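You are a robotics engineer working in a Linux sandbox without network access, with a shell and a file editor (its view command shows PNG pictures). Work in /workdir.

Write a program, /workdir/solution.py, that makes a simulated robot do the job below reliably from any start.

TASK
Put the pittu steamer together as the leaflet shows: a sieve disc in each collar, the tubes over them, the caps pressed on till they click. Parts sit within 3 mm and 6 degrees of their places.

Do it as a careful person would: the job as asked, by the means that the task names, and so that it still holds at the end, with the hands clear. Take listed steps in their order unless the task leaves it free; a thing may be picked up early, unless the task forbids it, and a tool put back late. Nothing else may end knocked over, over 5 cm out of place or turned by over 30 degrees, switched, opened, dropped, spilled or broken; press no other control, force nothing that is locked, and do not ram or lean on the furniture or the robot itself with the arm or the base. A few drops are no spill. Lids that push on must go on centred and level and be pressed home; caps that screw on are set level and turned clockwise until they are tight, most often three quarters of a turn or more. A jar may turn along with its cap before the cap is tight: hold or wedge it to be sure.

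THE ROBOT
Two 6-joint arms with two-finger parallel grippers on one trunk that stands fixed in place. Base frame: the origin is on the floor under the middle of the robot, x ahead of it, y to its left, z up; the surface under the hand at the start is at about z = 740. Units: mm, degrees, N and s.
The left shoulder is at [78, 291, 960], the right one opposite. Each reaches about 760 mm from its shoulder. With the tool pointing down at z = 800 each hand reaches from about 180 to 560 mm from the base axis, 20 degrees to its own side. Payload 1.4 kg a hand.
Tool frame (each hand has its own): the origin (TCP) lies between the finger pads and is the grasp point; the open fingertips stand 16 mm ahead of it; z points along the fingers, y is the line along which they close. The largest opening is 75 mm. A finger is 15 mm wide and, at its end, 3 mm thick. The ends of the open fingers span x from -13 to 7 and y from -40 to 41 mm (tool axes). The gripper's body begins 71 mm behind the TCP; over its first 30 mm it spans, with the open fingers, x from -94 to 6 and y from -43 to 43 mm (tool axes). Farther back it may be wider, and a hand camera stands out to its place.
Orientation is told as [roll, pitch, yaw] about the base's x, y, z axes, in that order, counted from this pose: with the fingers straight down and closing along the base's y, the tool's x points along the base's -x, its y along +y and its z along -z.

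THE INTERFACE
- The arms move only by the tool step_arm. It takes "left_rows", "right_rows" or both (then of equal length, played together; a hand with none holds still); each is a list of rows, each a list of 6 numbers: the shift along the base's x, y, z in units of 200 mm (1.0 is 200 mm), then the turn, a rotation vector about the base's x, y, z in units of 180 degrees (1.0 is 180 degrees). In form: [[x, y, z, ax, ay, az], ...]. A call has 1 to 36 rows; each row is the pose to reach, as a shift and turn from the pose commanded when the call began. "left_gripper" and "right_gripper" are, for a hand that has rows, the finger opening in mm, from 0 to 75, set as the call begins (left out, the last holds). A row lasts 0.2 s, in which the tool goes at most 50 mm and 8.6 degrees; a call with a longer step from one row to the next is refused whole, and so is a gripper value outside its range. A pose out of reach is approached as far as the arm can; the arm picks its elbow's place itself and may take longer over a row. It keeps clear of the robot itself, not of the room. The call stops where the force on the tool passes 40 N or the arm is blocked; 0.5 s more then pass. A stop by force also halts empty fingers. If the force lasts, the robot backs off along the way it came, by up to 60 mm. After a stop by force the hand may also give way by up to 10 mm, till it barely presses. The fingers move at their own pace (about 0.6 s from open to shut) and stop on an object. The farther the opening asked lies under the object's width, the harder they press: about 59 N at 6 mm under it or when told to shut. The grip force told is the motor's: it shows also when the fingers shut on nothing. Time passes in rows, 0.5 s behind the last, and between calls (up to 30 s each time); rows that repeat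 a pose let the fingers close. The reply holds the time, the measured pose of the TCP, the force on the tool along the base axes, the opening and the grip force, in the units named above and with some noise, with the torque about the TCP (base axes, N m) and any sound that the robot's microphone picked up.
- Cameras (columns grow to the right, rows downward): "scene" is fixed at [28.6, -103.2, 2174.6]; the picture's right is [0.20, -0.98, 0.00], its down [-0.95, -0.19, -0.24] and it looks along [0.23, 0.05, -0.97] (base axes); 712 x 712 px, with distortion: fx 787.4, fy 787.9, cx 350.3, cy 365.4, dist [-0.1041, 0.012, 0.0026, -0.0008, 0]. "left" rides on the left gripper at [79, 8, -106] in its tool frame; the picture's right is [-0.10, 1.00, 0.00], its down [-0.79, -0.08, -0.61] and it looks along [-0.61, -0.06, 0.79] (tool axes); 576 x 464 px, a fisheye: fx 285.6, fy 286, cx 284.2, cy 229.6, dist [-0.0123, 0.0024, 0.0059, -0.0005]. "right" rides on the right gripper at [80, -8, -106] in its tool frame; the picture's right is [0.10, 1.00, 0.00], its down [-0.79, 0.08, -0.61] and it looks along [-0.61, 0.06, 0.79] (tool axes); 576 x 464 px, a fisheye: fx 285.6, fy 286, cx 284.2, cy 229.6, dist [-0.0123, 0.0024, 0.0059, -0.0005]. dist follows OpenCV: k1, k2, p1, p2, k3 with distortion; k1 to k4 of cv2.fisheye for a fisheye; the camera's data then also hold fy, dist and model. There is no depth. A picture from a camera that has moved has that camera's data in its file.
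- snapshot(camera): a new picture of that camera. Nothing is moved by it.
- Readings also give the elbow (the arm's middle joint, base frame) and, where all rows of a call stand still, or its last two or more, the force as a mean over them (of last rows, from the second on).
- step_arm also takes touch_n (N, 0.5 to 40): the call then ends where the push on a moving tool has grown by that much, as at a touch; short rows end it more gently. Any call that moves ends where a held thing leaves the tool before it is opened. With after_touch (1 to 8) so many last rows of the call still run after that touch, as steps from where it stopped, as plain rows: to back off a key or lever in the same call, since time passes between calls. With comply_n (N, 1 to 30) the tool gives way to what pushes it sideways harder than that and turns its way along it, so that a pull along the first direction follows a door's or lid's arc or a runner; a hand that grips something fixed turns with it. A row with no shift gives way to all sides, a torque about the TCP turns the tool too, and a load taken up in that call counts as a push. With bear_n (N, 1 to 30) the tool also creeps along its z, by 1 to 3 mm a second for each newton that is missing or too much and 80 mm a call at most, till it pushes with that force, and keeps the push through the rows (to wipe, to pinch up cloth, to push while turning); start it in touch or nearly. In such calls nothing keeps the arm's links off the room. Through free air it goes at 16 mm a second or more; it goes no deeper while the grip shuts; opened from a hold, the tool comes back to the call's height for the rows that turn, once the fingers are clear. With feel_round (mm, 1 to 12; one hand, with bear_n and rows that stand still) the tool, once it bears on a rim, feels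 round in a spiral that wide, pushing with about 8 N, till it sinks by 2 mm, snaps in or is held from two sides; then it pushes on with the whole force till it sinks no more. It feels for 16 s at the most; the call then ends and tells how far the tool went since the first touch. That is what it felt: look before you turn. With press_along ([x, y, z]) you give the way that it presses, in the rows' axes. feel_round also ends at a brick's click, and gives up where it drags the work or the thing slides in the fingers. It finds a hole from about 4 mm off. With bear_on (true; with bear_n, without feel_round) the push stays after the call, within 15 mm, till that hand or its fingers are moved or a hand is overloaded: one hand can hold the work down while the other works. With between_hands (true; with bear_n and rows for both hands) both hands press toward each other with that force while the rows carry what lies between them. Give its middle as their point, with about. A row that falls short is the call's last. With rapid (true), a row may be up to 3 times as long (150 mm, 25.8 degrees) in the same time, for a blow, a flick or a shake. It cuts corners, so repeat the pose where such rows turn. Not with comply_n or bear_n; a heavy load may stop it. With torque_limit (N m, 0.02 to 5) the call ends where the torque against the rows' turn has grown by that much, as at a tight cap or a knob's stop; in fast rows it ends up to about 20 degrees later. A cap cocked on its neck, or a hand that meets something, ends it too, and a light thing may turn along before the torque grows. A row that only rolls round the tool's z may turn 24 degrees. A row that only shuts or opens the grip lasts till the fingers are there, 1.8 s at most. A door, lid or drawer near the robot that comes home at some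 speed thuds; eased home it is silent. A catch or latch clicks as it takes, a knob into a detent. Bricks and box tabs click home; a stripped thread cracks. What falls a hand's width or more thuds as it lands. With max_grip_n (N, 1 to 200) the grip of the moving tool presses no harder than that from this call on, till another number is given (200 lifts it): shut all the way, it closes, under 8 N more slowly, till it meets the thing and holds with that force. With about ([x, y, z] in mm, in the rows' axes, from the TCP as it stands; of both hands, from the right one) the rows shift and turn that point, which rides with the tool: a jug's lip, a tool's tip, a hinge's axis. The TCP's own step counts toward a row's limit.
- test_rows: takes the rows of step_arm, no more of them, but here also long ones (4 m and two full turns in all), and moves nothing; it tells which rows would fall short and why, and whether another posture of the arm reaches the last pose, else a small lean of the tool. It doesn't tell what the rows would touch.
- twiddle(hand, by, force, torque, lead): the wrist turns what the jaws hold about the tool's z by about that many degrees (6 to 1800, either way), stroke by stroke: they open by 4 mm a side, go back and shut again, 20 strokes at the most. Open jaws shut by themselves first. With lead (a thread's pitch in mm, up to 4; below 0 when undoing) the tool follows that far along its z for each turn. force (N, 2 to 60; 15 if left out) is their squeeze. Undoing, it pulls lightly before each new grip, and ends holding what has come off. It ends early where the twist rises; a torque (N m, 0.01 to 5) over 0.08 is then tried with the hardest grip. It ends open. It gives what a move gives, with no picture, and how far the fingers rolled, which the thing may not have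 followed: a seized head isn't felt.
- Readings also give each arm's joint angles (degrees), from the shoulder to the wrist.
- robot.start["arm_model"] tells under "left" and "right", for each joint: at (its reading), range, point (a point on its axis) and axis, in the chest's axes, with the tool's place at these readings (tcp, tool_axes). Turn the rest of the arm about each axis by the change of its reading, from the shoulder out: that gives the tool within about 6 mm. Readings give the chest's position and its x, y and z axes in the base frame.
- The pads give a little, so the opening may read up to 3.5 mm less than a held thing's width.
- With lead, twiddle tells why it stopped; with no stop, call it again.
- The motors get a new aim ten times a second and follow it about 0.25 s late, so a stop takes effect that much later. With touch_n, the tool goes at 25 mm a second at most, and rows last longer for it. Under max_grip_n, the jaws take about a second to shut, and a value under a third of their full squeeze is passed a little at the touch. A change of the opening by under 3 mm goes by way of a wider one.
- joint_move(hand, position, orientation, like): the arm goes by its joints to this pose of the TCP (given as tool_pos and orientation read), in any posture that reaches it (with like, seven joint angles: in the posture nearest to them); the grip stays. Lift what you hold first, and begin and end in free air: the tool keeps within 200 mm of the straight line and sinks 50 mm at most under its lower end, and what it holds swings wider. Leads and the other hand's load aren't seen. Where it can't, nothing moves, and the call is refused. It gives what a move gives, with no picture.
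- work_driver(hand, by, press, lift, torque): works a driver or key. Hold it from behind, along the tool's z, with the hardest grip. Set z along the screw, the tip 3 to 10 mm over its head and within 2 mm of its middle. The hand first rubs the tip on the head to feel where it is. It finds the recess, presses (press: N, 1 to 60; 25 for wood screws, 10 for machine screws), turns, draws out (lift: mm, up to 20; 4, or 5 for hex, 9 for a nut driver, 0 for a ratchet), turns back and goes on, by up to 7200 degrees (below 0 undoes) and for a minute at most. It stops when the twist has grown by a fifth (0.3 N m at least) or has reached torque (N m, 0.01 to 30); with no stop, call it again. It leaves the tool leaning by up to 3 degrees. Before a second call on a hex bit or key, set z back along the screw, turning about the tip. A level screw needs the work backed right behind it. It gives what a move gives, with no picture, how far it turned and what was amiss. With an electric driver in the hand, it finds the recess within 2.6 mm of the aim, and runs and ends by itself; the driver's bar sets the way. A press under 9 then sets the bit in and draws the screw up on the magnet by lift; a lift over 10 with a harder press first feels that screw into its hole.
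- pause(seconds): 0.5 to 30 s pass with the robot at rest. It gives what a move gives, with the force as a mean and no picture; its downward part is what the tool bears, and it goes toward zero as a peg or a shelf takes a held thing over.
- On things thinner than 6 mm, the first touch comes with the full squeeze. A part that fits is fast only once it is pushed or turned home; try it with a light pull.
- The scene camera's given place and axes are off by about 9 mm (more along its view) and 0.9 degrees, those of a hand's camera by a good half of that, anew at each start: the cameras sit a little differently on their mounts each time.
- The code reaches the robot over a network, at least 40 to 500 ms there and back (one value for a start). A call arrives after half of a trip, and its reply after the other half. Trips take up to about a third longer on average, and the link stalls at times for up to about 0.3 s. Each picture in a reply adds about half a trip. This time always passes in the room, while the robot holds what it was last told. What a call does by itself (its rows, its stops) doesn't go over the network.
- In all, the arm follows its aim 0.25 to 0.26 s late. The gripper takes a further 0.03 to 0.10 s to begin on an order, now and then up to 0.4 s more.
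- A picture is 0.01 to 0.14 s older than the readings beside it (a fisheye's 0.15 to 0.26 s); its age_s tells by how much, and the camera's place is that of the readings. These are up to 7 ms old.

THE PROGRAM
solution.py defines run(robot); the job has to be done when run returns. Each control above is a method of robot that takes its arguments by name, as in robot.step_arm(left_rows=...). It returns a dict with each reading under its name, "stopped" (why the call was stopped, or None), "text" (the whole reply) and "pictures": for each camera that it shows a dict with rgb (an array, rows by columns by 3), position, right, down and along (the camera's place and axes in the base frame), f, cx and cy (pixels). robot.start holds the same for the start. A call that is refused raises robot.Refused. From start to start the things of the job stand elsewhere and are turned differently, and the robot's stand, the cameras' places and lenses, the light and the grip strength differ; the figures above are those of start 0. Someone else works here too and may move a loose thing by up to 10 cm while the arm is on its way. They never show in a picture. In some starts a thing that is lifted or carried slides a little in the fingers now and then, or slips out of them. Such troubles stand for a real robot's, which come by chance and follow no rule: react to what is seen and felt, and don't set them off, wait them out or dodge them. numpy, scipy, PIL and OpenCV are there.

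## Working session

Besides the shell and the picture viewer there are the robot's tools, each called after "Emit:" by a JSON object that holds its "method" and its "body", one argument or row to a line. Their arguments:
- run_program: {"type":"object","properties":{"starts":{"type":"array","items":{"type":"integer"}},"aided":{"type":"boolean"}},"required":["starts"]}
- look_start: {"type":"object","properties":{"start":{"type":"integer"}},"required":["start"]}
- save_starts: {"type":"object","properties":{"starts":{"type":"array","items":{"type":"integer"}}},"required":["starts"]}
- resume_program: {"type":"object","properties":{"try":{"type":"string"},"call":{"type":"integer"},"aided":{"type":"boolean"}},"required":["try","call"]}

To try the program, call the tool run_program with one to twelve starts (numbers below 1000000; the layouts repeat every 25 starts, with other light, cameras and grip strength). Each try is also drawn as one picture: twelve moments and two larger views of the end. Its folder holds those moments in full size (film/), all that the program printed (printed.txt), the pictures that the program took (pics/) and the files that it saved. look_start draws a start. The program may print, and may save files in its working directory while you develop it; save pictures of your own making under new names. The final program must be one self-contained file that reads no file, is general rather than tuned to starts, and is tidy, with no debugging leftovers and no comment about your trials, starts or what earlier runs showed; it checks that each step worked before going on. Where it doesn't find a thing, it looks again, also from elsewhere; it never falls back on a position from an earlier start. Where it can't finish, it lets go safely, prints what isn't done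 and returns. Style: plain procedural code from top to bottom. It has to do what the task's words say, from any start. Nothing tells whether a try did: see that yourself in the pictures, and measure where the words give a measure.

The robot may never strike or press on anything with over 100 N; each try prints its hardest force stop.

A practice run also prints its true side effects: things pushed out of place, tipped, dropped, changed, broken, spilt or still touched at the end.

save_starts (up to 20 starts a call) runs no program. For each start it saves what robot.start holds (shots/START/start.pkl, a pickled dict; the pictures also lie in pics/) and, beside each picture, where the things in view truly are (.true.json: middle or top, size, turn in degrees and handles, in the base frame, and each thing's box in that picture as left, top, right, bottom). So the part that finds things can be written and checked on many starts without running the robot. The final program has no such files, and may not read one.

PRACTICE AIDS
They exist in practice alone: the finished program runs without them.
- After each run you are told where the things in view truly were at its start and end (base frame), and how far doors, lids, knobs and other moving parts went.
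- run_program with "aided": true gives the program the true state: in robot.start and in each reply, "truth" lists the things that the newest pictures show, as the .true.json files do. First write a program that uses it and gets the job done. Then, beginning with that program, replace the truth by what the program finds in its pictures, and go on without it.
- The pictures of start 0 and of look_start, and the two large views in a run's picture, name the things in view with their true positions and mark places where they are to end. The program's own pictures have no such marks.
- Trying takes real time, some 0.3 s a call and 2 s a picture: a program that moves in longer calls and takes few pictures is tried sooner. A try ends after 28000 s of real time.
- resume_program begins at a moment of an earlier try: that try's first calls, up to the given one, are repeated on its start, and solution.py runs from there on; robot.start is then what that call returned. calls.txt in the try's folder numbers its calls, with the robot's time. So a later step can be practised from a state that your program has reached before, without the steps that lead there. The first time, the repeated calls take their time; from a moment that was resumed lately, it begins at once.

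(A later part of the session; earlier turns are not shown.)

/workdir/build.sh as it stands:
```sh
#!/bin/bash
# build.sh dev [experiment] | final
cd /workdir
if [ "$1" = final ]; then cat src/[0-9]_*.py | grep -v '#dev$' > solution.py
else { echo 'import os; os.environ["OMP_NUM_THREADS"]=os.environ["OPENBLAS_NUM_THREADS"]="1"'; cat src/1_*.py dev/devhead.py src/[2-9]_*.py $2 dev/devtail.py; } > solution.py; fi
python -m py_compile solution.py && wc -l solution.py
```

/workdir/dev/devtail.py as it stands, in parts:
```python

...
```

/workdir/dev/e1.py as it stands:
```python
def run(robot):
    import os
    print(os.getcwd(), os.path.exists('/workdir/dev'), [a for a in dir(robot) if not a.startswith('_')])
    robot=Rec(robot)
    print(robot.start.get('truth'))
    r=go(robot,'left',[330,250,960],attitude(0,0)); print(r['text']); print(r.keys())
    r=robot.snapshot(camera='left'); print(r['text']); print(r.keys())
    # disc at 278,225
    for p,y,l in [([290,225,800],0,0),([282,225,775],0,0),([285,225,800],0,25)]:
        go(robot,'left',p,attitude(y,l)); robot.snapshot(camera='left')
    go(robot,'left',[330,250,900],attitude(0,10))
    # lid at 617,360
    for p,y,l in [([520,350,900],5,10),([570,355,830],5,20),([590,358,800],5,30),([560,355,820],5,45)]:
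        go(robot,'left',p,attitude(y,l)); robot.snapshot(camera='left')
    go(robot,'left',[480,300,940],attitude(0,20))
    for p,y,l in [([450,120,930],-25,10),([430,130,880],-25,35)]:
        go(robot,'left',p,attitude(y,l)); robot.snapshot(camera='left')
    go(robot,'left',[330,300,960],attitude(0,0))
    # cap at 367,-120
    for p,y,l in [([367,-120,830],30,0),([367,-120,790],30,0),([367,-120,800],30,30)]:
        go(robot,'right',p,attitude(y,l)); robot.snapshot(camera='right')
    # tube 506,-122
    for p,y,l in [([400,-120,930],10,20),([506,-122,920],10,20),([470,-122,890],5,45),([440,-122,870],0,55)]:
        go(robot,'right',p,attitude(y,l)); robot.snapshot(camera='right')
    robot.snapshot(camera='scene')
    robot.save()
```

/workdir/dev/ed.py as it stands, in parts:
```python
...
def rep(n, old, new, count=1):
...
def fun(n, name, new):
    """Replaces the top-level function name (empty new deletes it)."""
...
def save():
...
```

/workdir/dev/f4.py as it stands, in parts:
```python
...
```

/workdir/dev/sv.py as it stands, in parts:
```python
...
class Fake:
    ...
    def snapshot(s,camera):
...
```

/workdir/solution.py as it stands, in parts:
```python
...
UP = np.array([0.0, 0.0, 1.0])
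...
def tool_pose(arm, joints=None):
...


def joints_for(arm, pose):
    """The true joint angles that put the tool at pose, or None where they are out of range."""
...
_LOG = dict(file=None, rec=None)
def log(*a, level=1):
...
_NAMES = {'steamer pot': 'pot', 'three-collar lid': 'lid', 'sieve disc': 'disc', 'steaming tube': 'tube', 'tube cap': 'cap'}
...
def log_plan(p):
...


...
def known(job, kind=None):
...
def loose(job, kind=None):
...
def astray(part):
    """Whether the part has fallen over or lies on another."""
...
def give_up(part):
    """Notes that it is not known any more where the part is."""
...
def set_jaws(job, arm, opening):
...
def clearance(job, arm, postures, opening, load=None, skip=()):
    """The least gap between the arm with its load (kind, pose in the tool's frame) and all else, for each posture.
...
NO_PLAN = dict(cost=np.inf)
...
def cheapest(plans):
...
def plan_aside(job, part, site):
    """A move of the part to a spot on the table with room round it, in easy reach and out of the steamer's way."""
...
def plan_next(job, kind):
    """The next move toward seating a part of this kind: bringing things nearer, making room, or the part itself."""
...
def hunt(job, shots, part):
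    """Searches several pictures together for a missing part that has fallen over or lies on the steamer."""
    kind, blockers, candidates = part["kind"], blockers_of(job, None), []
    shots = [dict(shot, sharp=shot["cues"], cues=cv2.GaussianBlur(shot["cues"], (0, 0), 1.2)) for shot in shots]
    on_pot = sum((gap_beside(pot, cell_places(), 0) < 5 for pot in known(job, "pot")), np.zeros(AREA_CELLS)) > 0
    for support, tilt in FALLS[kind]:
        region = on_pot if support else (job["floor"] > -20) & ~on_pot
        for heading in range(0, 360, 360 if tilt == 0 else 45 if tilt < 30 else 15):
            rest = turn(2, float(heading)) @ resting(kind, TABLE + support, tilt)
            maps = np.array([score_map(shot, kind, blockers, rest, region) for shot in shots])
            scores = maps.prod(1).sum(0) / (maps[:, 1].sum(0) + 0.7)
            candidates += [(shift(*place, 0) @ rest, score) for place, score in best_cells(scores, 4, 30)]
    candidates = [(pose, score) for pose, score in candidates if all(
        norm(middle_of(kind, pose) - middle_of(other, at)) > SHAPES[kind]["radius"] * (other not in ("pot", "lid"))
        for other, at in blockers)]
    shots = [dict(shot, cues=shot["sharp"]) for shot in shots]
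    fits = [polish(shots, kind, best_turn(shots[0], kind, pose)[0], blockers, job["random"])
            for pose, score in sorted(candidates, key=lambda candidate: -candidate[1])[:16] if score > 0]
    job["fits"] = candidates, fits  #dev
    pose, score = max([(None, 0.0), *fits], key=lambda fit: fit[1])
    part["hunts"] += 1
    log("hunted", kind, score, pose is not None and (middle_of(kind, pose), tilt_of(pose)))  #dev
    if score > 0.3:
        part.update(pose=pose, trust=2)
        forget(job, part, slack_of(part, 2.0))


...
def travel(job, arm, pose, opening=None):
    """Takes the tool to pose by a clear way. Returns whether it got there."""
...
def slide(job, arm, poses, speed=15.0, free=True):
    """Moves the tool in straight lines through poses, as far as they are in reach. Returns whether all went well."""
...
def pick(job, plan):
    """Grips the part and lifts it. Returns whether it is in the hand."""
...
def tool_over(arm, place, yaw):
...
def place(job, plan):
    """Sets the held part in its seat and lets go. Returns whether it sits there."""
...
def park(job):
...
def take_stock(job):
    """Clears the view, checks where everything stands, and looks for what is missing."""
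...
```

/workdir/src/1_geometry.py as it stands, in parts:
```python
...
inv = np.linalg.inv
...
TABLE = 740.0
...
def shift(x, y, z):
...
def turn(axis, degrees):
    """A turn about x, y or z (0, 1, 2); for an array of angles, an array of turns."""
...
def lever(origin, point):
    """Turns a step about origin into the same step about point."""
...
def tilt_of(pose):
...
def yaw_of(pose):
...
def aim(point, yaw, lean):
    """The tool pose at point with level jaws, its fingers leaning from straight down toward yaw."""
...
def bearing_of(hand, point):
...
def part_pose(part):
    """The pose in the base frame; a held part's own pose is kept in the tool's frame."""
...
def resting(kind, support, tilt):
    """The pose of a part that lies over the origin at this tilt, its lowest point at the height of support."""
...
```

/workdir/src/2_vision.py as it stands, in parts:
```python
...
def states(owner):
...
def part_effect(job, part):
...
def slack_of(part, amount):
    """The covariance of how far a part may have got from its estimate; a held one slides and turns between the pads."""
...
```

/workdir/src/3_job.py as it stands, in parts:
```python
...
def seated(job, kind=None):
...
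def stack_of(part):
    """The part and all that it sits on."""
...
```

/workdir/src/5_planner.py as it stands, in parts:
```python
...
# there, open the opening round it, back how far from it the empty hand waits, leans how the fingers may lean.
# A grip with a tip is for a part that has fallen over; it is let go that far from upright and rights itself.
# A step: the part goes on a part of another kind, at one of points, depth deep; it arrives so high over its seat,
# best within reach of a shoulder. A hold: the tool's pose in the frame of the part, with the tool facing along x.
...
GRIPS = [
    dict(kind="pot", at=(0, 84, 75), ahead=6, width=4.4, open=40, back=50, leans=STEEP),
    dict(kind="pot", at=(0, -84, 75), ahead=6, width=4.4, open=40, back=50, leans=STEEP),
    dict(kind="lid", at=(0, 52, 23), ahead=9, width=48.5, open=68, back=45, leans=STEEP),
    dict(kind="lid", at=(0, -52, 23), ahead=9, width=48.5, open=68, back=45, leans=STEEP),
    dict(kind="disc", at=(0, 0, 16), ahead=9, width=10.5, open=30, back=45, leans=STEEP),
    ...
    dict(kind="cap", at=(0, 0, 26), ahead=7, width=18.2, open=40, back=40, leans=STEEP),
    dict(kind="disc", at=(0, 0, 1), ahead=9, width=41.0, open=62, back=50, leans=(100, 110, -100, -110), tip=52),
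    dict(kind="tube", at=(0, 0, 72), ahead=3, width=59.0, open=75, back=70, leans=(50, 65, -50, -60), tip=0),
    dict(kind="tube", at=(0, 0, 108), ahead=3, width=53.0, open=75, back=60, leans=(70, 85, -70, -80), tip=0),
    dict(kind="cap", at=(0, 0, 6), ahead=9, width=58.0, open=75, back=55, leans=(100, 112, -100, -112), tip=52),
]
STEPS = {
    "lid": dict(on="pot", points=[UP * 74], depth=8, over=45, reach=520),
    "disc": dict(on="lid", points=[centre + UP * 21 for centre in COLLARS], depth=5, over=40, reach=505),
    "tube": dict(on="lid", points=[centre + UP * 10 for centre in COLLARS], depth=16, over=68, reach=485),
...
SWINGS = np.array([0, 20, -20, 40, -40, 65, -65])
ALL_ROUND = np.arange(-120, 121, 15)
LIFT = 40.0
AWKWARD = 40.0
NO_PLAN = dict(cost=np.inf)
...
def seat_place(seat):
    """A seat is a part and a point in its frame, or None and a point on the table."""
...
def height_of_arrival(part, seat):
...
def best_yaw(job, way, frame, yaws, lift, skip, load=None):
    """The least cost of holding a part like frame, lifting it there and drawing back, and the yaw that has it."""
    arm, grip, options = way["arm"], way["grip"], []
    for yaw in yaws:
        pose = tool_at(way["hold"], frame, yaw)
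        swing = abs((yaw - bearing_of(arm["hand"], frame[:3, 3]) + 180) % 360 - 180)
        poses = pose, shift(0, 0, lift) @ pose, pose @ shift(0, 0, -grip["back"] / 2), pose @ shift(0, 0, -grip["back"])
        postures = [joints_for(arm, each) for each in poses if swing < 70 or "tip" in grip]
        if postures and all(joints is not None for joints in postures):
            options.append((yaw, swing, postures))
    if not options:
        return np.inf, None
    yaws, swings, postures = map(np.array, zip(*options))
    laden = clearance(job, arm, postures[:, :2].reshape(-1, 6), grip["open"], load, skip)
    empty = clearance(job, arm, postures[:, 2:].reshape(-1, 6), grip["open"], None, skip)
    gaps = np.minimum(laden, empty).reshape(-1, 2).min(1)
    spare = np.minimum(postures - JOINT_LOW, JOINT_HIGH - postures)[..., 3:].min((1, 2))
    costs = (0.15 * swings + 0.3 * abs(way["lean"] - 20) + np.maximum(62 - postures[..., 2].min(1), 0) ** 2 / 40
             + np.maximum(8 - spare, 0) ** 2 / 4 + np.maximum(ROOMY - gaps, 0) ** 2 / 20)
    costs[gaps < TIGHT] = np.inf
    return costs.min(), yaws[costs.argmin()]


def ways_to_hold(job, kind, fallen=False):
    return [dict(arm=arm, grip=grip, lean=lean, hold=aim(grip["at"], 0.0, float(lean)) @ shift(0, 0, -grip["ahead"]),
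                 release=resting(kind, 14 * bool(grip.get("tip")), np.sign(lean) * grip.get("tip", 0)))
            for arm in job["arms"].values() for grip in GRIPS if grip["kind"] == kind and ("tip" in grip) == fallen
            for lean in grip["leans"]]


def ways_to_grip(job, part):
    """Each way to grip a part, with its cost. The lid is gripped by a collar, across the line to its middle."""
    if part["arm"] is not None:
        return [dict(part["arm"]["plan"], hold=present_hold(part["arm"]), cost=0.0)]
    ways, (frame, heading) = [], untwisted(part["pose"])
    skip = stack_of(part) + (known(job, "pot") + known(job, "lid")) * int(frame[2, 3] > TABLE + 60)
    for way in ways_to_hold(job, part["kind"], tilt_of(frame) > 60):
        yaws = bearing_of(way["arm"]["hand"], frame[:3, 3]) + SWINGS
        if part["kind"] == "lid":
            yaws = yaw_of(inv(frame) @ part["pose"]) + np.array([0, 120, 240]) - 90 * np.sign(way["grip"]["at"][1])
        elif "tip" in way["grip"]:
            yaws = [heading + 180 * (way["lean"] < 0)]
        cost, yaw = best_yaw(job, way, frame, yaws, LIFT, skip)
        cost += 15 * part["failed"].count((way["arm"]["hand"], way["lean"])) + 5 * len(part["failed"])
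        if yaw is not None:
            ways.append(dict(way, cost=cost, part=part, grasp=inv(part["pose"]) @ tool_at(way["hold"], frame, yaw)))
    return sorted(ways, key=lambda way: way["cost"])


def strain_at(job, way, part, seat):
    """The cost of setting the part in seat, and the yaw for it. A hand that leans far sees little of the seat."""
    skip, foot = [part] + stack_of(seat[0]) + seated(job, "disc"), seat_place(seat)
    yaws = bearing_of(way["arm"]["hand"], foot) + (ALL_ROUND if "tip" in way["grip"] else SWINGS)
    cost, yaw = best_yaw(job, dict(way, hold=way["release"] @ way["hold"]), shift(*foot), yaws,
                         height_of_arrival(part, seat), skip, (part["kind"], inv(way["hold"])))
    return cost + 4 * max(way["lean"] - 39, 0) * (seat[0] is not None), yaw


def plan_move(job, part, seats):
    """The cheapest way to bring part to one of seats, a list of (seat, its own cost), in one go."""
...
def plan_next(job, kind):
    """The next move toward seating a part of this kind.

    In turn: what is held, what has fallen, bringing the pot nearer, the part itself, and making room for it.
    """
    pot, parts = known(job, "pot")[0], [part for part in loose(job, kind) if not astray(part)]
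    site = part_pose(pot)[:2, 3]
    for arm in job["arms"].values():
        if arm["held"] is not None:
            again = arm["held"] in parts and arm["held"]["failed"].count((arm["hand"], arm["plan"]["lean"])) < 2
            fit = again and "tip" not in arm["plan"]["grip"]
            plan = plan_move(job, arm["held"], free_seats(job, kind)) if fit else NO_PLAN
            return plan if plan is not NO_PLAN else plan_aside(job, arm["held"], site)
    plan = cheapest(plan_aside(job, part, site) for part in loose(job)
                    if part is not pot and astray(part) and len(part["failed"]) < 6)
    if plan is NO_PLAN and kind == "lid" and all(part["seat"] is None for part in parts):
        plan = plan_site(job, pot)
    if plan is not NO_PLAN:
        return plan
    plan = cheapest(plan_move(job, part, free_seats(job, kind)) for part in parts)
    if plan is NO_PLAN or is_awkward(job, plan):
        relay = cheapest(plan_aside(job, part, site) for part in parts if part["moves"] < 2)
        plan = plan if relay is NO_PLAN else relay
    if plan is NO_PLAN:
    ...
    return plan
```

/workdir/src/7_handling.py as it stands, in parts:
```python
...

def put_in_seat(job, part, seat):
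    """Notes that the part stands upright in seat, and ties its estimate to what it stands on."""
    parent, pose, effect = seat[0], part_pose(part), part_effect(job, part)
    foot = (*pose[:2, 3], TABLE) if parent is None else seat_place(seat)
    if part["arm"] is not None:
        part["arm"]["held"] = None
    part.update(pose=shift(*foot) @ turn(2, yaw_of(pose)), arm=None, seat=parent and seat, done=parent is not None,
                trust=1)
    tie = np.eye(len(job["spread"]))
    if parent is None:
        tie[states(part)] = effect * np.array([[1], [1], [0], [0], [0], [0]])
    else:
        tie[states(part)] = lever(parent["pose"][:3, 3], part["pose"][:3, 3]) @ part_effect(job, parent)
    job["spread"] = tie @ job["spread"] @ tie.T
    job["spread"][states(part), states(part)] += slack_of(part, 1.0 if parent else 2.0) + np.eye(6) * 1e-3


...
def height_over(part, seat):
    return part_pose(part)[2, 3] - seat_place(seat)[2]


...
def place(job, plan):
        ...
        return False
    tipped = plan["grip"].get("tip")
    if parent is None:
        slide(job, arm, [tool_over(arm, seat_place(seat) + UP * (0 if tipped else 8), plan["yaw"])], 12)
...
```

```bash
cd /workdir && cat > /tmp/e.py <<'EOF'
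import sys; sys.path.insert(0,'/workdir/dev')
from ed import *
rep(5,'''# A grip with a tip is for a part that has fallen over; it is let go that far from upright and rights itself.
''','''# A grip with tips is for a part that has fallen over. At each lean it is let go that far from upright: it then
# rights itself or, tipped by more than FALLEN, lies where it can be gripped better.
''')
rep(5,'''    dict(kind="disc", at=(0, 0, 1), ahead=9, width=41.0, open=62, back=50, leans=(100, 110, -100, -110), tip=52),
    dict(kind="tube", at=(0, 0, 72), ahead=3, width=59.0, open=75, back=70, leans=(50, 65, -50, -60), tip=0),
    dict(kind="tube", at=(0, 0, 108), ahead=3, width=53.0, open=75, back=60, leans=(70, 85, -70, -80), tip=0),
    dict(kind="cap", at=(0, 0, 6), ahead=9, width=58.0, open=75, back=55, leans=(100, 112, -100, -112), tip=52),
''','''    dict(kind="disc", at=(0, 0, 1), ahead=9, width=41.0, open=62, back=50,
         leans=(100, 110, -100, -110, 135, 160), tips=(52, 52, -52, -52, 128, 128)),
    dict(kind="tube", at=(0, 0, 72), ahead=3, width=59.0, open=75, back=70,
         leans=(50, 65, -50, -60, 100, 125), tips=(0, 0, 0, 0, 90, 90)),
    dict(kind="tube", at=(0, 0, 108), ahead=3, width=53.0, open=75, back=60, leans=(70, 85, -70, -80), tips=(0,) * 4),
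    dict(kind="cap", at=(0, 0, 6), ahead=9, width=58.0, open=75, back=55,
         leans=(100, 112, -100, -112, 148, 173), tips=(52, 52, -52, -52, 141, 141)),
''')
rep(5,'ALL_ROUND = np.arange(-120, 121, 15)\n','ALL_ROUND = np.arange(-120, 121, 15)\nFALLEN = 60.0\n')
rep(5,'if swing < 70 or "tip" in grip]','if swing < 70 or "tips" in grip]')
fun(5,'ways_to_hold','''
def ways_to_hold(job, kind, fallen=False):
    """Each arm, grip and lean for a kind of part, with the hold and the part's pose over its seat as it is let go."""
    return [dict(arm=arm, grip=grip, lean=lean, hold=aim(grip["at"], 0.0, float(lean)) @ shift(0, 0, -grip["ahead"]),
                 tip=abs(tip), release=resting(kind, 14 * (0 < abs(tip) < FALLEN), tip))
            for arm in job["arms"].values() for grip in GRIPS if grip["kind"] == kind and ("tips" in grip) == fallen
            for lean, tip in zip(grip["leans"], grip.get("tips", np.zeros(len(grip["leans"]))))]
''')
rep(5,'tilt_of(frame) > 60)','tilt_of(frame) > FALLEN)')
rep(5,'elif "tip" in way["grip"]:','elif "tips" in way["grip"]:')
fun(5,'strain_at','''
def strain_at(job, way, part, seat):
    """The cost of setting the part in seat, and the yaw for it. A hand that leans far sees little of the seat."""
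    skip, foot, lying = [part] + stack_of(seat[0]) + seated(job, "disc"), seat_place(seat), way["tip"] > FALLEN
    swings = ALL_ROUND[abs(ALL_ROUND) >= 90 * lying] if "tips" in way["grip"] else SWINGS
    cost, yaw = best_yaw(job, dict(way, hold=way["release"] @ way["hold"]), shift(*foot),
                         bearing_of(way["arm"]["hand"], foot) + swings, height_of_arrival(part, seat), skip,
                         (part["kind"], inv(way["hold"])))
    return cost + 4 * max(way["lean"] - 39, 0) * (seat[0] is not None) + 80 * lying, yaw
''')
rep(5,'fit = again and "tip" not in arm["plan"]["grip"]','fit = again and "tips" not in arm["plan"]["grip"]')
fun(7,'put_in_seat','''
def put_in_seat(job, part, seat):
    """Notes that the held part now stands in seat or lies on the table, and ties its estimate to what bears it."""
    parent, pose, effect = seat[0], part_pose(part), part_effect(job, part)
    if part["arm"]["plan"]["tip"] < FALLEN:
        pose = shift(*((*pose[:2, 3], TABLE) if parent is None else seat_place(seat))) @ turn(2, yaw_of(pose))
    part["arm"]["held"] = None
    part.update(pose=pose, arm=None, seat=parent and seat, done=parent is not None, trust=1)
    tie = np.eye(len(job["spread"]))
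    if parent is None:
        tie[states(part)] = effect * np.array([[1], [1], [0], [0], [0], [0]])
    else:
        tie[states(part)] = lever(parent["pose"][:3, 3], pose[:3, 3]) @ part_effect(job, parent)
    job["spread"] = tie @ job["spread"] @ tie.T
    job["spread"][states(part), states(part)] += slack_of(part, 1.0 if parent else 2.0) + np.eye(6) * 1e-3
''')
rep(7,'''    return part_pose(part)[2, 3] - seat_place(seat)[2]
''','''    """How far the held part is from being all the way down."""
    return part_pose(part)[2, 3] - part["arm"]["plan"]["release"][2, 3] - seat_place(seat)[2]
''')
rep(7,'''    tipped = plan["grip"].get("tip")
''','''    tipped = 0 < plan["tip"] < FALLEN
''')
save()
EOF
python /tmp/e.py; grep -n "put_in_seat" src/*; cd dev; time python f4.py
```

```text
src/7_handling.py:38:def put_in_seat(job, part, seat):
src/7_handling.py:225:    put_in_seat(job, part, seat)
tube (450, -300) r  85/ 54   0|r  85/ 53   0|r  85/ 57   0|r  50/ 46   0|r  50/ 51   0|r -50/ 73 105|r -50/ 70 105|r -50/ 74 105|r  50/ 51   0|r  50/ 46   0|r  85/ 57   0|r  85/ 53   0
tube (330, -200) r  70/ 44 -15|r  85/ 74   0|r  85/ 81   0|l -60/ 95 105|r  50/ 48   0|l -60/ 83 105|l  65/ 97 -30|      -     |r -60/ 75 -105|r  50/ 47   0|r  50/ 42   0|r  65/ 46 -15
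tube (560, -200) r 125/167  90|r 125/168  90|r 100/171 -90|r 100/175 -90|r  65/ 69 -15|r -50/ 73 105|r -50/ 67 105|r -50/ 68 105|r -50/ 72 105|r  50/ 56   0|r 100/174 -90|r 100/172 -90
tube (650, -300) r 125/165  90|r 125/174  90|      -     |      -     |r  50/ 68   0|r -50/ 68 105|r -50/ 63 105|r -50/ 68 105|r  50/ 68   0|      -     |      -     |r 125/174  90
tube (480, -480) r 100/151 -90|r 100/156 -90|r  85/ 60   0|r  50/ 46   0|r -50/ 68 105|r -50/ 64 105|r -50/ 67 105|r -80/144 -120|r 100/181 -90|r 100/163 -90|r 125/171 -90|r 100/149 -90
tube (330, -400) r  70/ 44 -15|r  65/ 46 -15|r  50/ 43   0|r  50/ 48   0|r -60/ 75 -105|      -     |      -     |r -60/ 83 -105|r  85/ 79   0|r 100/160 -90|r  85/ 56   0|r  70/ 44 -15
cap (330, -200) r 112/ 81 -15|r 148/177 -90|r 148/182 -90|r 148/186 -90|r 100/ 84   0|r 112/118 -15|l 112/131  30|      -     |      -     |r 100/ 70   0|r 100/ 66   0|r 100/ 75   0
cap (560, -200) r 148/193 -90|r 148/194 -90|r 148/196 -90|r 148/199 -90|r 112/105 -15|r-100/101 105|r-100/ 96 105|r-100/ 97 105|r-100/101 105|r 100/ 75   0|r 148/198 -90|r 148/196 -90
cap (450, -300) r 148/178 -90|r 148/182 -90|r 148/187 -90|r 100/ 69   0|r 100/ 74   0|r-100/106 -105|r-100/109 -105|r-100/106 105|r 100/ 74   0|r 100/ 69   0|r 148/187 -90|r 148/182 -90
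cap (650, -300) r 173/192  90|r 173/200  90|      -     |      -     |      -     |r-100/ 99 105|r-100/ 94 105|r-100/ 99 105|      -     |      -     |      -     |r 173/200  90
cap (480, -480) r 148/179 -90|r 148/184 -90|r 112/ 93 -15|r 100/ 71   0|r-100/100 105|r-100/ 95 105|r-100/ 98 105|      -     |r 148/193 -90|r 148/186 -90|r 148/184 -90|r 148/177 -90
cap (330, -400) r 112/ 81 -15|r 100/ 75   0|r 100/ 66   0|r 100/ 70   0|      -     |      -     |      -     |r 112/118 -15|r-100/135 105|r 148/186 -90|r 148/182 -90|r 112/ 82 -15
disc (330, -200) r 100/ 61   0|r 100/ 80   0|r 110/ 91 -15|r 110/105 -15|r 100/ 73   0|r 100/ 93   0|l 100/ 99   0|r-100/106 105|r-100/111 105|r 100/ 74   0|r 100/ 70   0|r 100/ 65   0
disc (450, -300) r 135/176 -90|r 110/ 99 -15|r 100/ 73   0|r 100/ 73   0|r 100/ 80   0|r-100/115 105|r-100/111 105|r-100/114 105|r 100/ 80   0|r 100/ 73   0|r 100/ 73   0|r 110/ 99 -15
disc (650, -300) r 160/193  90|r 160/200  90|      -     |      -     |      -     |r-100/146 105|r-100/119 105|r-100/146 105|      -     |      -     |      -     |r 160/200  90
disc (560, -200) r 135/187  90|r 135/188  90|r 135/191  90|r 135/194  90|r 100/ 81   0|r-100/111 105|r-100/106 105|r-100/108 105|r-100/112 105|r 100/ 75   0|r 135/193  90|r 135/191  90
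disc (480, -480) r 135/177  90|r 135/182  90|r 100/ 73   0|r 100/ 75   0|r-100/110 105|r-100/106 105|r-100/108 105|r-100/124 105|r 135/189  90|r 135/184  90|r 135/180  90|r 135/175  90
disc (330, -400) r 100/ 61   0|r 100/ 65   0|r 100/ 70   0|r 100/ 74   0|r-100/111 105|r-100/106 105|r-100/128 105|r 100/ 93   0|r 110/101 -15|r 110/116 -15|r 110/ 91 -15|r 100/ 59   0
real	1m6.658s
user	2m5.143s
sys	0m0.239s
```

```bash
cd /workdir && cat > /tmp/e.py <<'EOF'
import sys; sys.path.insert(0,'/workdir/dev')
from ed import *
rep(5,'leans=(100, 110, -100, -110, 135, 160), tips=(52, 52, -52, -52, 128, 128)','leans=(100, 110, -100, -110, 135, 160, -130), tips=(52, 52, -52, -52, 128, 128, -128)')
rep(5,'leans=(50, 65, -50, -60, 100, 125), tips=(0, 0, 0, 0, 90, 90)','leans=(50, 65, -50, -60, 100, 125, -92), tips=(0, 0, 0, 0, 90, 90, -90)')
rep(5,'leans=(100, 112, -100, -112, 148, 173), tips=(52, 52, -52, -52, 141, 141)','leans=(100, 112, -100, -112, 148, 173, -140), tips=(52, 52, -52, -52, 141, 141, -141)')
rep(6,'range(0, 360, 360 if tilt == 0 else 45 if tilt < 30 else 15)','range(0, 360, 360 if tilt == 0 else 15 if tilt == 90 else 30 if tilt > 30 else 45)')
save()
EOF
python /tmp/e.py; cat > dev/x6.py <<'EOF'

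# experiment: tip parts over on the table and let the program put them right; then drop some on the steamer
def truths(job, kind):
    job["robot"].snapshot(camera="scene")
    return [t for t in _LOG["rec"].truth if _NAMES.get(t["name"]) == kind]
def knock(job, rng, kind):
    site = known(job, "pot")[0]["pose"][:2, 3]
    for attempt in range(3):
        take_stock(job)
        keep = [(g, g["leans"]) for g in GRIPS]
        for g in GRIPS:
            if g["kind"] in ("cap", "disc") and "tips" not in g: g["leans"] = (45, 52)
        plan = cheapest(plan_aside(job, p, site) for p in loose(job, kind) if not astray(p))
        for g, l in keep: g["leans"] = l
        if plan is NO_PLAN or not pick(job, plan): continue
        arm, part, spot = plan["arm"], plan["part"], seat_place(plan["seat"])
        best = None
        for k in range(1500):
            a = rng.uniform(0, 360); tip = rng.uniform(60, 90) if kind == "tube" else rng.uniform(115, 150)
            h = rng.uniform(5, 30) if kind == "tube" else rng.uniform(20, 110)
            pose = shift(*(spot + UP * h)) @ turn(2, a) @ resting(kind, 0, tip) @ turn(2, -a) @ tool_over(arm, (0, 0, 0), rng.uniform(-180, 180))
            j = joints_for(arm, pose)
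            if j is not None and (best is None or h < best[0]) and clearance(job, arm, j[None], 75)[0] > 10:
                best = h, pose
                if kind == "tube": break
        ok = best is not None and travel(job, arm, best[1])
        if not ok:
            place(job, plan); continue
        set_jaws(job, arm, 75); give_up(part); part["hunts"] = []; part["failed"] = []
        slide(job, arm, [tool_pose(arm) @ shift(0, 0, -50)]); park(job)
        T = [t for t in truths(job, kind) if t["tilt"] > 30]
        log("DROPPED", kind, round(best[0]), spot.round(), [(t["centre"], t["tilt"], t["yaw"]) for t in T])
        if T: return part
def recover(job, part):
    for n in range(6):
        take_stock(job)
        if part["pose"] is not None and part["arm"] is None and not astray(part): break
        if part["pose"] is None: continue
        plan = plan_next(job, "lid"); log_plan(plan)
        if plan is NO_PLAN or plan["part"] is not part: break
        if not ((plan["arm"]["held"] is part or pick(job, plan)) and place(job, plan)):
            log("FAILED", part["kind"]); part["failed"].append((plan["arm"]["hand"], plan["lean"]))
    part.update(moves=0, failed=[])
    log("RECOVERED", part["kind"], n, [(t["centre"], t["tilt"]) for t in truths(job, part["kind"]) if t["tilt"] > 3])
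def assemble(job):
    rng = np.random.default_rng(int(abs(job["robot"].start["left_tool_pos"][0]) * 10))
    for kind in ("tube", "cap", "disc", "tube"):
        part = knock(job, rng, kind)
        if part: recover(job, part)
EOF
./build.sh dev dev/x6.py; cp solution.py versions/v019.py
```

```text
2060 solution.py
```

Emit:
{"method": "run_program", "body": {
  "starts": [13,17,8,10,1,5],
  "aided": true
}}

```text
start 13: the program ran to its end; ended at 705 s after 200 calls; force stops 0; side effects: none; picture: runs/019_start13/film.png
truly, at the start (base frame, mm): steamer pot middle [422.0, -32.0, 781.0], turned 76.0 degrees; three-collar lid middle [565.0, 280.0, 753.0], turned -14.0 degrees; sieve disc middle [629.0, -1.0, 751.0], turned -12.0 degrees; steaming tube middle [505.0, -237.0, 802.0], turned 174.0 degrees; sieve disc middle [406.0, 342.0, 751.0], turned 52.0 degrees; steaming tube middle [617.0, -390.0, 802.0], turned 72.0 degrees; sieve disc middle [376.0, 163.0, 751.0], turned 45.0 degrees; steaming tube middle [402.0, -310.0, 802.0], turned -105.0 degrees; tube cap middle [594.0, -86.0, 755.0], turned 45.0 degrees; tube cap middle [608.0, -288.0, 755.0], turned -158.0 degrees; tube cap middle [443.0, -404.0, 755.0], turned -26.0 degrees; stove wick middle [360.0, -674.0, 774.0], turned -90.0 degrees; stove wick middle [400.0, -674.0, 774.0], turned -90.0 degrees; wide pierced sleeve middle [495.0, -595.0, 778.0], turned -90.0 degrees; stove wick middle [360.0, -710.0, 774.0], turned -90.0 degrees; stove wick middle [400.0, -710.0, 774.0], turned -90.0 degrees
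truly, at the end (base frame, mm): steamer pot middle [422.0, -32.0, 781.0], turned 76.0 degrees; three-collar lid middle [565.0, 280.0, 753.0], turned -14.0 degrees; sieve disc middle [433.0, 470.0, 751.0], turned 38.0 degrees; steaming tube middle [529.0, -524.0, 769.0], turned -97.0 degrees; sieve disc middle [406.0, 342.0, 751.0], turned 52.0 degrees; steaming tube middle [617.0, -390.0, 802.0], turned 72.0 degrees; sieve disc middle [433.0, -413.0, 751.0], turned -7.0 degrees; steaming tube middle [606.0, -155.0, 770.0], turned -177.0 degrees; tube cap middle [507.0, -352.0, 755.0], turned 37.0 degrees; tube cap middle [488.0, -233.0, 755.0], turned -170.0 degrees; tube cap middle [368.0, -490.0, 755.0], turned -102.0 degrees
Not in place: lid, disc, disc, disc, tube, tube, tube, cap, cap, cap

start 17: the program ran to its end; ended at 1032 s after 249 calls; force stops 0; side effects: pittu tube0 on the floor; picture: runs/019_start17/film.png
truly, at the start (base frame, mm): steamer pot middle [489.0, -82.0, 781.0], turned -96.0 degrees; three-collar lid middle [577.0, 195.0, 753.0], turned -89.0 degrees; sieve disc middle [442.0, 216.0, 751.0], turned 108.0 degrees; steaming tube middle [515.0, -396.0, 802.0], turned -168.0 degrees; sieve disc middle [334.0, 237.0, 751.0], turned -63.0 degrees; steaming tube middle [649.0, -395.0, 802.0], turned -74.0 degrees; sieve disc middle [429.0, 312.0, 751.0], turned -17.0 degrees; steaming tube middle [321.0, -250.0, 802.0], turned 154.0 degrees; tube cap middle [420.0, -305.0, 755.0], turned 85.0 degrees; tube cap middle [527.0, -309.0, 755.0], turned 178.0 degrees; tube cap middle [406.0, -418.0, 755.0], turned -70.0 degrees; stove wick middle [360.0, -724.0, 774.0], turned -90.0 degrees; stove wick middle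 [400.0, -724.0, 774.0], turned -90.0 degrees; wide pierced sleeve middle [495.0, -645.0, 778.0], turned -90.0 degrees; stove wick middle [360.0, -760.0, 774.0], turned -90.0 degrees; stove wick middle [400.0, -760.0, 774.0], turned -90.0 degrees
truly, at the end (base frame, mm): steamer pot middle [489.0, -82.0, 781.0], turned -96.0 degrees; three-collar lid middle [577.0, 195.0, 753.0], turned -89.0 degrees; sieve disc middle [378.0, -528.0, 759.0], turned 156.0 degrees; sieve disc middle [350.0, 306.0, 751.0], turned -56.0 degrees; steaming tube middle [649.0, -395.0, 802.0], turned -74.0 degrees; sieve disc middle [429.0, 312.0, 751.0], turned -17.0 degrees; steaming tube middle [520.0, -452.0, 769.0], turned 69.0 degrees; tube cap middle [420.0, -305.0, 755.0], turned 85.0 degrees; tube cap middle [527.0, -309.0, 755.0], turned 178.0 degrees; tube cap middle [411.0, -557.0, 755.0], turned -66.0 degrees
Not in place: lid, disc, disc, disc, tube, tube, tube, cap, cap, cap

start 8: the program ran to its end; ended at 1126 s after 240 calls; force stops 0; side effects: stove block was pushed out of place; picture: runs/019_start8/film.png
truly, at the start (base frame, mm): steamer pot middle [512.0, -11.0, 781.0], turned -102.0 degrees; three-collar lid middle [515.0, 257.0, 753.0], turned -77.0 degrees; sieve disc middle [306.0, 195.0, 751.0], turned -118.0 degrees; steaming tube middle [565.0, -180.0, 802.0], turned -103.0 degrees; sieve disc middle [327.0, 366.0, 751.0], turned 11.0 degrees; steaming tube middle [590.0, -294.0, 802.0], turned -105.0 degrees; sieve disc middle [314.0, 118.0, 751.0], turned 162.0 degrees; steaming tube middle [528.0, -409.0, 802.0], turned 155.0 degrees; tube cap middle [310.0, -242.0, 755.0], turned -9.0 degrees; tube cap middle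 [342.0, -155.0, 755.0], turned -98.0 degrees; tube cap middle [401.0, -276.0, 755.0], turned -110.0 degrees; stove wick middle [310.0, -624.0, 774.0], turned -90.0 degrees; stove wick middle [350.0, -624.0, 774.0], turned -90.0 degrees; wide pierced sleeve middle [445.0, -545.0, 778.0], turned -90.0 degrees; stove wick middle [310.0, -660.0, 774.0], turned -90.0 degrees; stove wick middle [350.0, -660.0, 774.0], turned -90.0 degrees
truly, at the end (base frame, mm): steamer pot middle [512.0, -11.0, 781.0], turned -102.0 degrees; three-collar lid middle [515.0, 257.0, 753.0], turned -77.0 degrees; sieve disc middle [311.0, 55.0, 751.0], turned -129.0 degrees; steaming tube middle [441.0, -310.0, 769.0], turned -59.0 degrees; sieve disc middle [327.0, 366.0, 751.0], turned 11.0 degrees; steaming tube middle [710.0, -619.0, 769.0], turned -56.0 degrees; sieve disc middle [317.0, -647.0, 751.0], turned 49.0 degrees; steaming tube middle [430.0, -669.0, 770.0], turned 59.0 degrees; tube cap middle [310.0, -242.0, 755.0], turned -9.0 degrees; tube cap middle [503.0, -216.0, 755.0], turned -66.0 degrees; tube cap middle [399.0, -273.0, 755.0], turned -110.0 degrees; stove wick middle [230.0, -566.0, 774.0], turned -35.0 degrees; stove wick middle [258.0, -590.0, 774.0], turned -25.0 degrees; stove wick middle [203.0, -598.0, 774.0], turned -38.0 degrees; stove wick middle [285.0, -613.0, 774.0], turned -55.0 degrees; wide pierced sleeve middle [445.0, -545.0, 778.0], turned -90.0 degrees
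Not in place: lid, disc, disc, disc, tube, tube, tube, cap, cap, cap

start 10: the program ran to its end; ended at 1532 s after 361 calls; force stops 0; side effects: pittu tube0 on the floor; picture: runs/019_start10/film.png
truly, at the start (base frame, mm): steamer pot middle [558.0, 19.0, 781.0], turned -86.0 degrees; three-collar lid middle [529.0, 258.0, 753.0], turned -174.0 degrees; sieve disc middle [376.0, 99.0, 751.0], turned -55.0 degrees; steaming tube middle [605.0, -351.0, 802.0], turned -128.0 degrees; sieve disc middle [371.0, 188.0, 751.0], turned 83.0 degrees; steaming tube middle [610.0, -132.0, 802.0], turned 100.0 degrees; sieve disc middle [381.0, 5.0, 751.0], turned -5.0 degrees; steaming tube middle [440.0, -275.0, 802.0], turned 113.0 degrees; tube cap middle [373.0, -103.0, 755.0], turned -110.0 degrees; tube cap middle [482.0, -173.0, 755.0], turned -99.0 degrees; tube cap middle [359.0, -419.0, 755.0], turned 8.0 degrees; wide pierced sleeve middle [495.0, -545.0, 778.0], turned -90.0 degrees
truly, at the end (base frame, mm): steamer pot middle [558.0, 19.0, 781.0], turned -86.0 degrees; three-collar lid middle [529.0, 258.0, 753.0], turned -174.0 degrees; sieve disc middle [468.0, -185.0, 750.0], turned 65.0 degrees; sieve disc middle [537.0, -301.0, 751.0], turned 110.0 degrees; steaming tube middle [610.0, -132.0, 802.0], turned 100.0 degrees; sieve disc middle [497.0, -394.0, 751.0], turned -132.0 degrees; steaming tube middle [581.0, -245.0, 802.0], turned 135.0 degrees; tube cap middle [470.0, 431.0, 755.0], turned -40.0 degrees; tube cap middle [481.0, -298.0, 757.0], turned -172.0 degrees; tube cap middle [359.0, -419.0, 755.0], turned 8.0 degrees; stove wick middle [360.0, -624.0, 774.0], turned -90.0 degrees; wide pierced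 sleeve middle [495.0, -545.0, 778.0], turned -90.0 degrees; stove wick middle [400.0, -624.0, 774.0], turned -90.0 degrees; stove wick middle [360.0, -660.0, 774.0], turned -90.0 degrees
Not in place: lid, disc, disc, disc, tube, tube, tube, cap, cap, cap

start 1: the program ran to its end; ended at 971 s after 261 calls; force stops 0; side effects: pittu tube0 on the floor; picture: runs/019_start1/film.png
truly, at the start (base frame, mm): steamer pot middle [533.0, -38.0, 781.0], turned -91.0 degrees; three-collar lid middle [562.0, 203.0, 753.0], turned -74.0 degrees; sieve disc middle [331.0, 266.0, 751.0], turned 176.0 degrees; steaming tube middle [469.0, -432.0, 802.0], turned -169.0 degrees; sieve disc middle [357.0, 77.0, 751.0], turned -169.0 degrees; steaming tube middle [664.0, -230.0, 802.0], turned -155.0 degrees; sieve disc middle [407.0, 248.0, 751.0], turned -101.0 degrees; steaming tube middle [368.0, -194.0, 802.0], turned 105.0 degrees; tube cap middle [523.0, -188.0, 755.0], turned -102.0 degrees; tube cap middle [558.0, -324.0, 755.0], turned 79.0 degrees; tube cap middle [376.0, -421.0, 755.0], turned -96.0 degrees; stove wick middle [360.0, -674.0, 774.0], turned -90.0 degrees; stove wick middle [400.0, -674.0, 774.0], turned -90.0 degrees; wide pierced sleeve middle [495.0, -595.0, 778.0], turned -90.0 degrees; stove wick middle [360.0, -710.0, 774.0], turned -90.0 degrees; stove wick middle [400.0, -710.0, 774.0], turned -90.0 degrees
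truly, at the end (base frame, mm): steamer pot middle [533.0, -38.0, 781.0], turned -91.0 degrees; three-collar lid middle [562.0, 203.0, 753.0], turned -74.0 degrees; sieve disc middle [331.0, 266.0, 751.0], turned 176.0 degrees; sieve disc middle [350.0, 31.0, 751.0], turned 87.0 degrees; steaming tube middle [664.0, -230.0, 802.0], turned -155.0 degrees; sieve disc middle [407.0, 248.0, 751.0], turned -101.0 degrees; steaming tube middle [374.0, -548.0, 802.0], turned 23.0 degrees; tube cap middle [439.0, -268.0, 755.0], turned 78.0 degrees; tube cap middle [558.0, -324.0, 755.0], turned 79.0 degrees; tube cap middle [376.0, -421.0, 755.0], turned -96.0 degrees; wide pierced sleeve middle [495.0, -595.0, 778.0], turned -90.0 degrees; stove wick middle [360.0, -674.0, 774.0], turned -90.0 degrees
Not in place: lid, disc, disc, disc, tube, tube, tube, cap, cap, cap

start 5: the program ran to its end; ended at 831 s after 254 calls; force stops 0; side effects: none; picture: runs/019_start5/film.png
truly, at the start (base frame, mm): steamer pot middle [495.0, -75.0, 781.0], turned 101.0 degrees; three-collar lid middle [472.0, 253.0, 753.0], turned -165.0 degrees; sieve disc middle [310.0, -67.0, 751.0], turned 88.0 degrees; steaming tube middle [615.0, -376.0, 802.0], turned -164.0 degrees; sieve disc middle [308.0, 184.0, 751.0], turned -33.0 degrees; steaming tube middle [486.0, -347.0, 802.0], turned 74.0 degrees; sieve disc middle [424.0, 85.0, 751.0], turned -118.0 degrees; steaming tube middle [547.0, -244.0, 802.0], turned -92.0 degrees; tube cap middle [308.0, 62.0, 755.0], turned -44.0 degrees; tube cap middle [340.0, -267.0, 755.0], turned 3.0 degrees; tube cap middle [404.0, -483.0, 755.0], turned -83.0 degrees
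truly, at the end (base frame, mm): steamer pot middle [495.0, -75.0, 781.0], turned 101.0 degrees; three-collar lid middle [472.0, 253.0, 753.0], turned -165.0 degrees; sieve disc middle [310.0, -67.0, 751.0], turned 88.0 degrees; steaming tube middle [615.0, -375.0, 802.0], turned -164.0 degrees; sieve disc middle [313.0, 54.0, 751.0], turned -41.0 degrees; steaming tube middle [312.0, 176.0, 802.0], turned 111.0 degrees; sieve disc middle [529.0, -449.0, 751.0], turned -163.0 degrees; steaming tube middle [547.0, -244.0, 802.0], turned -92.0 degrees; tube cap middle [488.0, -347.0, 755.0], turned -147.0 degrees; tube cap middle [340.0, -267.0, 755.0], turned 3.0 degrees; tube cap middle [460.0, -527.0, 757.0], turned -137.0 degrees; wide pierced sleeve middle [445.0, -596.0, 778.0], turned -90.0 degrees; stove wick middle [310.0, -674.0, 774.0], turned -90.0 degrees
Not in place: lid, disc, disc, disc, tube, tube, tube, cap, cap, cap
```

```bash
cd /workdir && ls && ls runs | tail -30 && wc -l src/* && cat build.sh && cat dev/x6.py
```

```text
__pycache__
build.sh
dev
pics
runs
shots
solution.py
src
src_v1
src_v2
src_v3
start0
tools
versions
view
015_start2
015_start21
015_start24
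016_start12
016_start13
016_start17
017_start12
017_start13
017_start17
017_start23
017_start3
017_start8
018_start201
018_start202
018_start203
018_start205
018_start208
018_start210
018_start211
018_start213
018_start217
018_start219
018_start221
018_start224
019_start1
019_start10
019_start13
019_start17
019_start5
019_start8
  356 src/1_geometry.py
  487 src/2_vision.py
   85 src/3_job.py
  120 src/4_motion.py
  313 src/5_planner.py
  220 src/6_survey.py
  232 src/7_handling.py
  112 src/8_main.py
 1925 total
#!/bin/bash
# build.sh dev [experiment] | final
cd /workdir
if [ "$1" = final ]; then cat src/[0-9]_*.py | grep -v '#dev$' > solution.py
else { echo 'import os; os.environ["OMP_NUM_THREADS"]=os.environ["OPENBLAS_NUM_THREADS"]="1"'; cat src/1_*.py dev/devhead.py src/[2-9]_*.py $2 dev/devtail.py; } > solution.py; fi
python -m py_compile solution.py && wc -l solution.py

# experiment: tip parts over on the table and let the program put them right; then drop some on the steamer
def truths(job, kind):
    job["robot"].snapshot(camera="scene")
    return [t for t in _LOG["rec"].truth if _NAMES.get(t["name"]) == kind]
def knock(job, rng, kind):
    site = known(job, "pot")[0]["pose"][:2, 3]
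    for attempt in range(3):
        take_stock(job)
        keep = [(g, g["leans"]) for g in GRIPS]
        for g in GRIPS:
            if g["kind"] in ("cap", "disc") and "tips" not in g: g["leans"] = (45, 52)
        plan = cheapest(plan_aside(job, p, site) for p in loose(job, kind) if not astray(p))
        for g, l in keep: g["leans"] = l
        if plan is NO_PLAN or not pick(job, plan): continue
        arm, part, spot = plan["arm"], plan["part"], seat_place(plan["seat"])
        best = None
        for k in range(1500):
            a = rng.uniform(0, 360); tip = rng.uniform(60, 90) if kind == "tube" else rng.uniform(115, 150)
            h = rng.uniform(5, 30) if kind == "tube" else rng.uniform(20, 110)
            pose = shift(*(spot + UP * h)) @ turn(2, a) @ resting(kind, 0, tip) @ turn(2, -a) @ tool_over(arm, (0, 0, 0), rng.uniform(-180, 180))
            j = joints_for(arm, pose)
            if j is not None and (best is None or h < best[0]) and clearance(job, arm, j[None], 75)[0] > 10:
                best = h, pose
                if kind == "tube": break
        ok = best is not None and travel(job, arm, best[1])
        if not ok:
            place(job, plan); continue
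        set_jaws(job, arm, 75); give_up(part); part["hunts"] = []; part["failed"] = []
        slide(job, arm, [tool_pose(arm) @ shift(0, 0, -50)]); park(job)
        T = [t for t in truths(job, kind) if t["tilt"] > 30]
        log("DROPPED", kind, round(best[0]), spot.round(), [(t["centre"], t["tilt"], t["yaw"]) for t in T])
        if T: return part
def recover(job, part):
    for n in range(6):
        take_stock(job)
        if part["pose"] is not None and part["arm"] is None and not astray(part): break
        if part["pose"] is None: continue
        plan = plan_next(job, "lid"); log_plan(plan)
        if plan is NO_PLAN or plan["part"] is not part: break
        if not ((plan["arm"]["held"] is part or pick(job, plan)) and place(job, plan)):
            log("FAILED", part["kind"]); part["failed"].append((plan["arm"]["hand"], plan["lean"]))
    part.update(moves=0, failed=[])
    log("RECOVERED", part["kind"], n, [(t["centre"], t["tilt"]) for t in truths(job, part["kind"]) if t["tilt"] > 3])
def assemble(job):
    rng = np.random.default_rng(int(abs(job["robot"].start["left_tool_pos"][0]) * 10))
    for kind in ("tube", "cap", "disc", "tube"):
        part = knock(job, rng, kind)
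        if part: recover(job, part)
```

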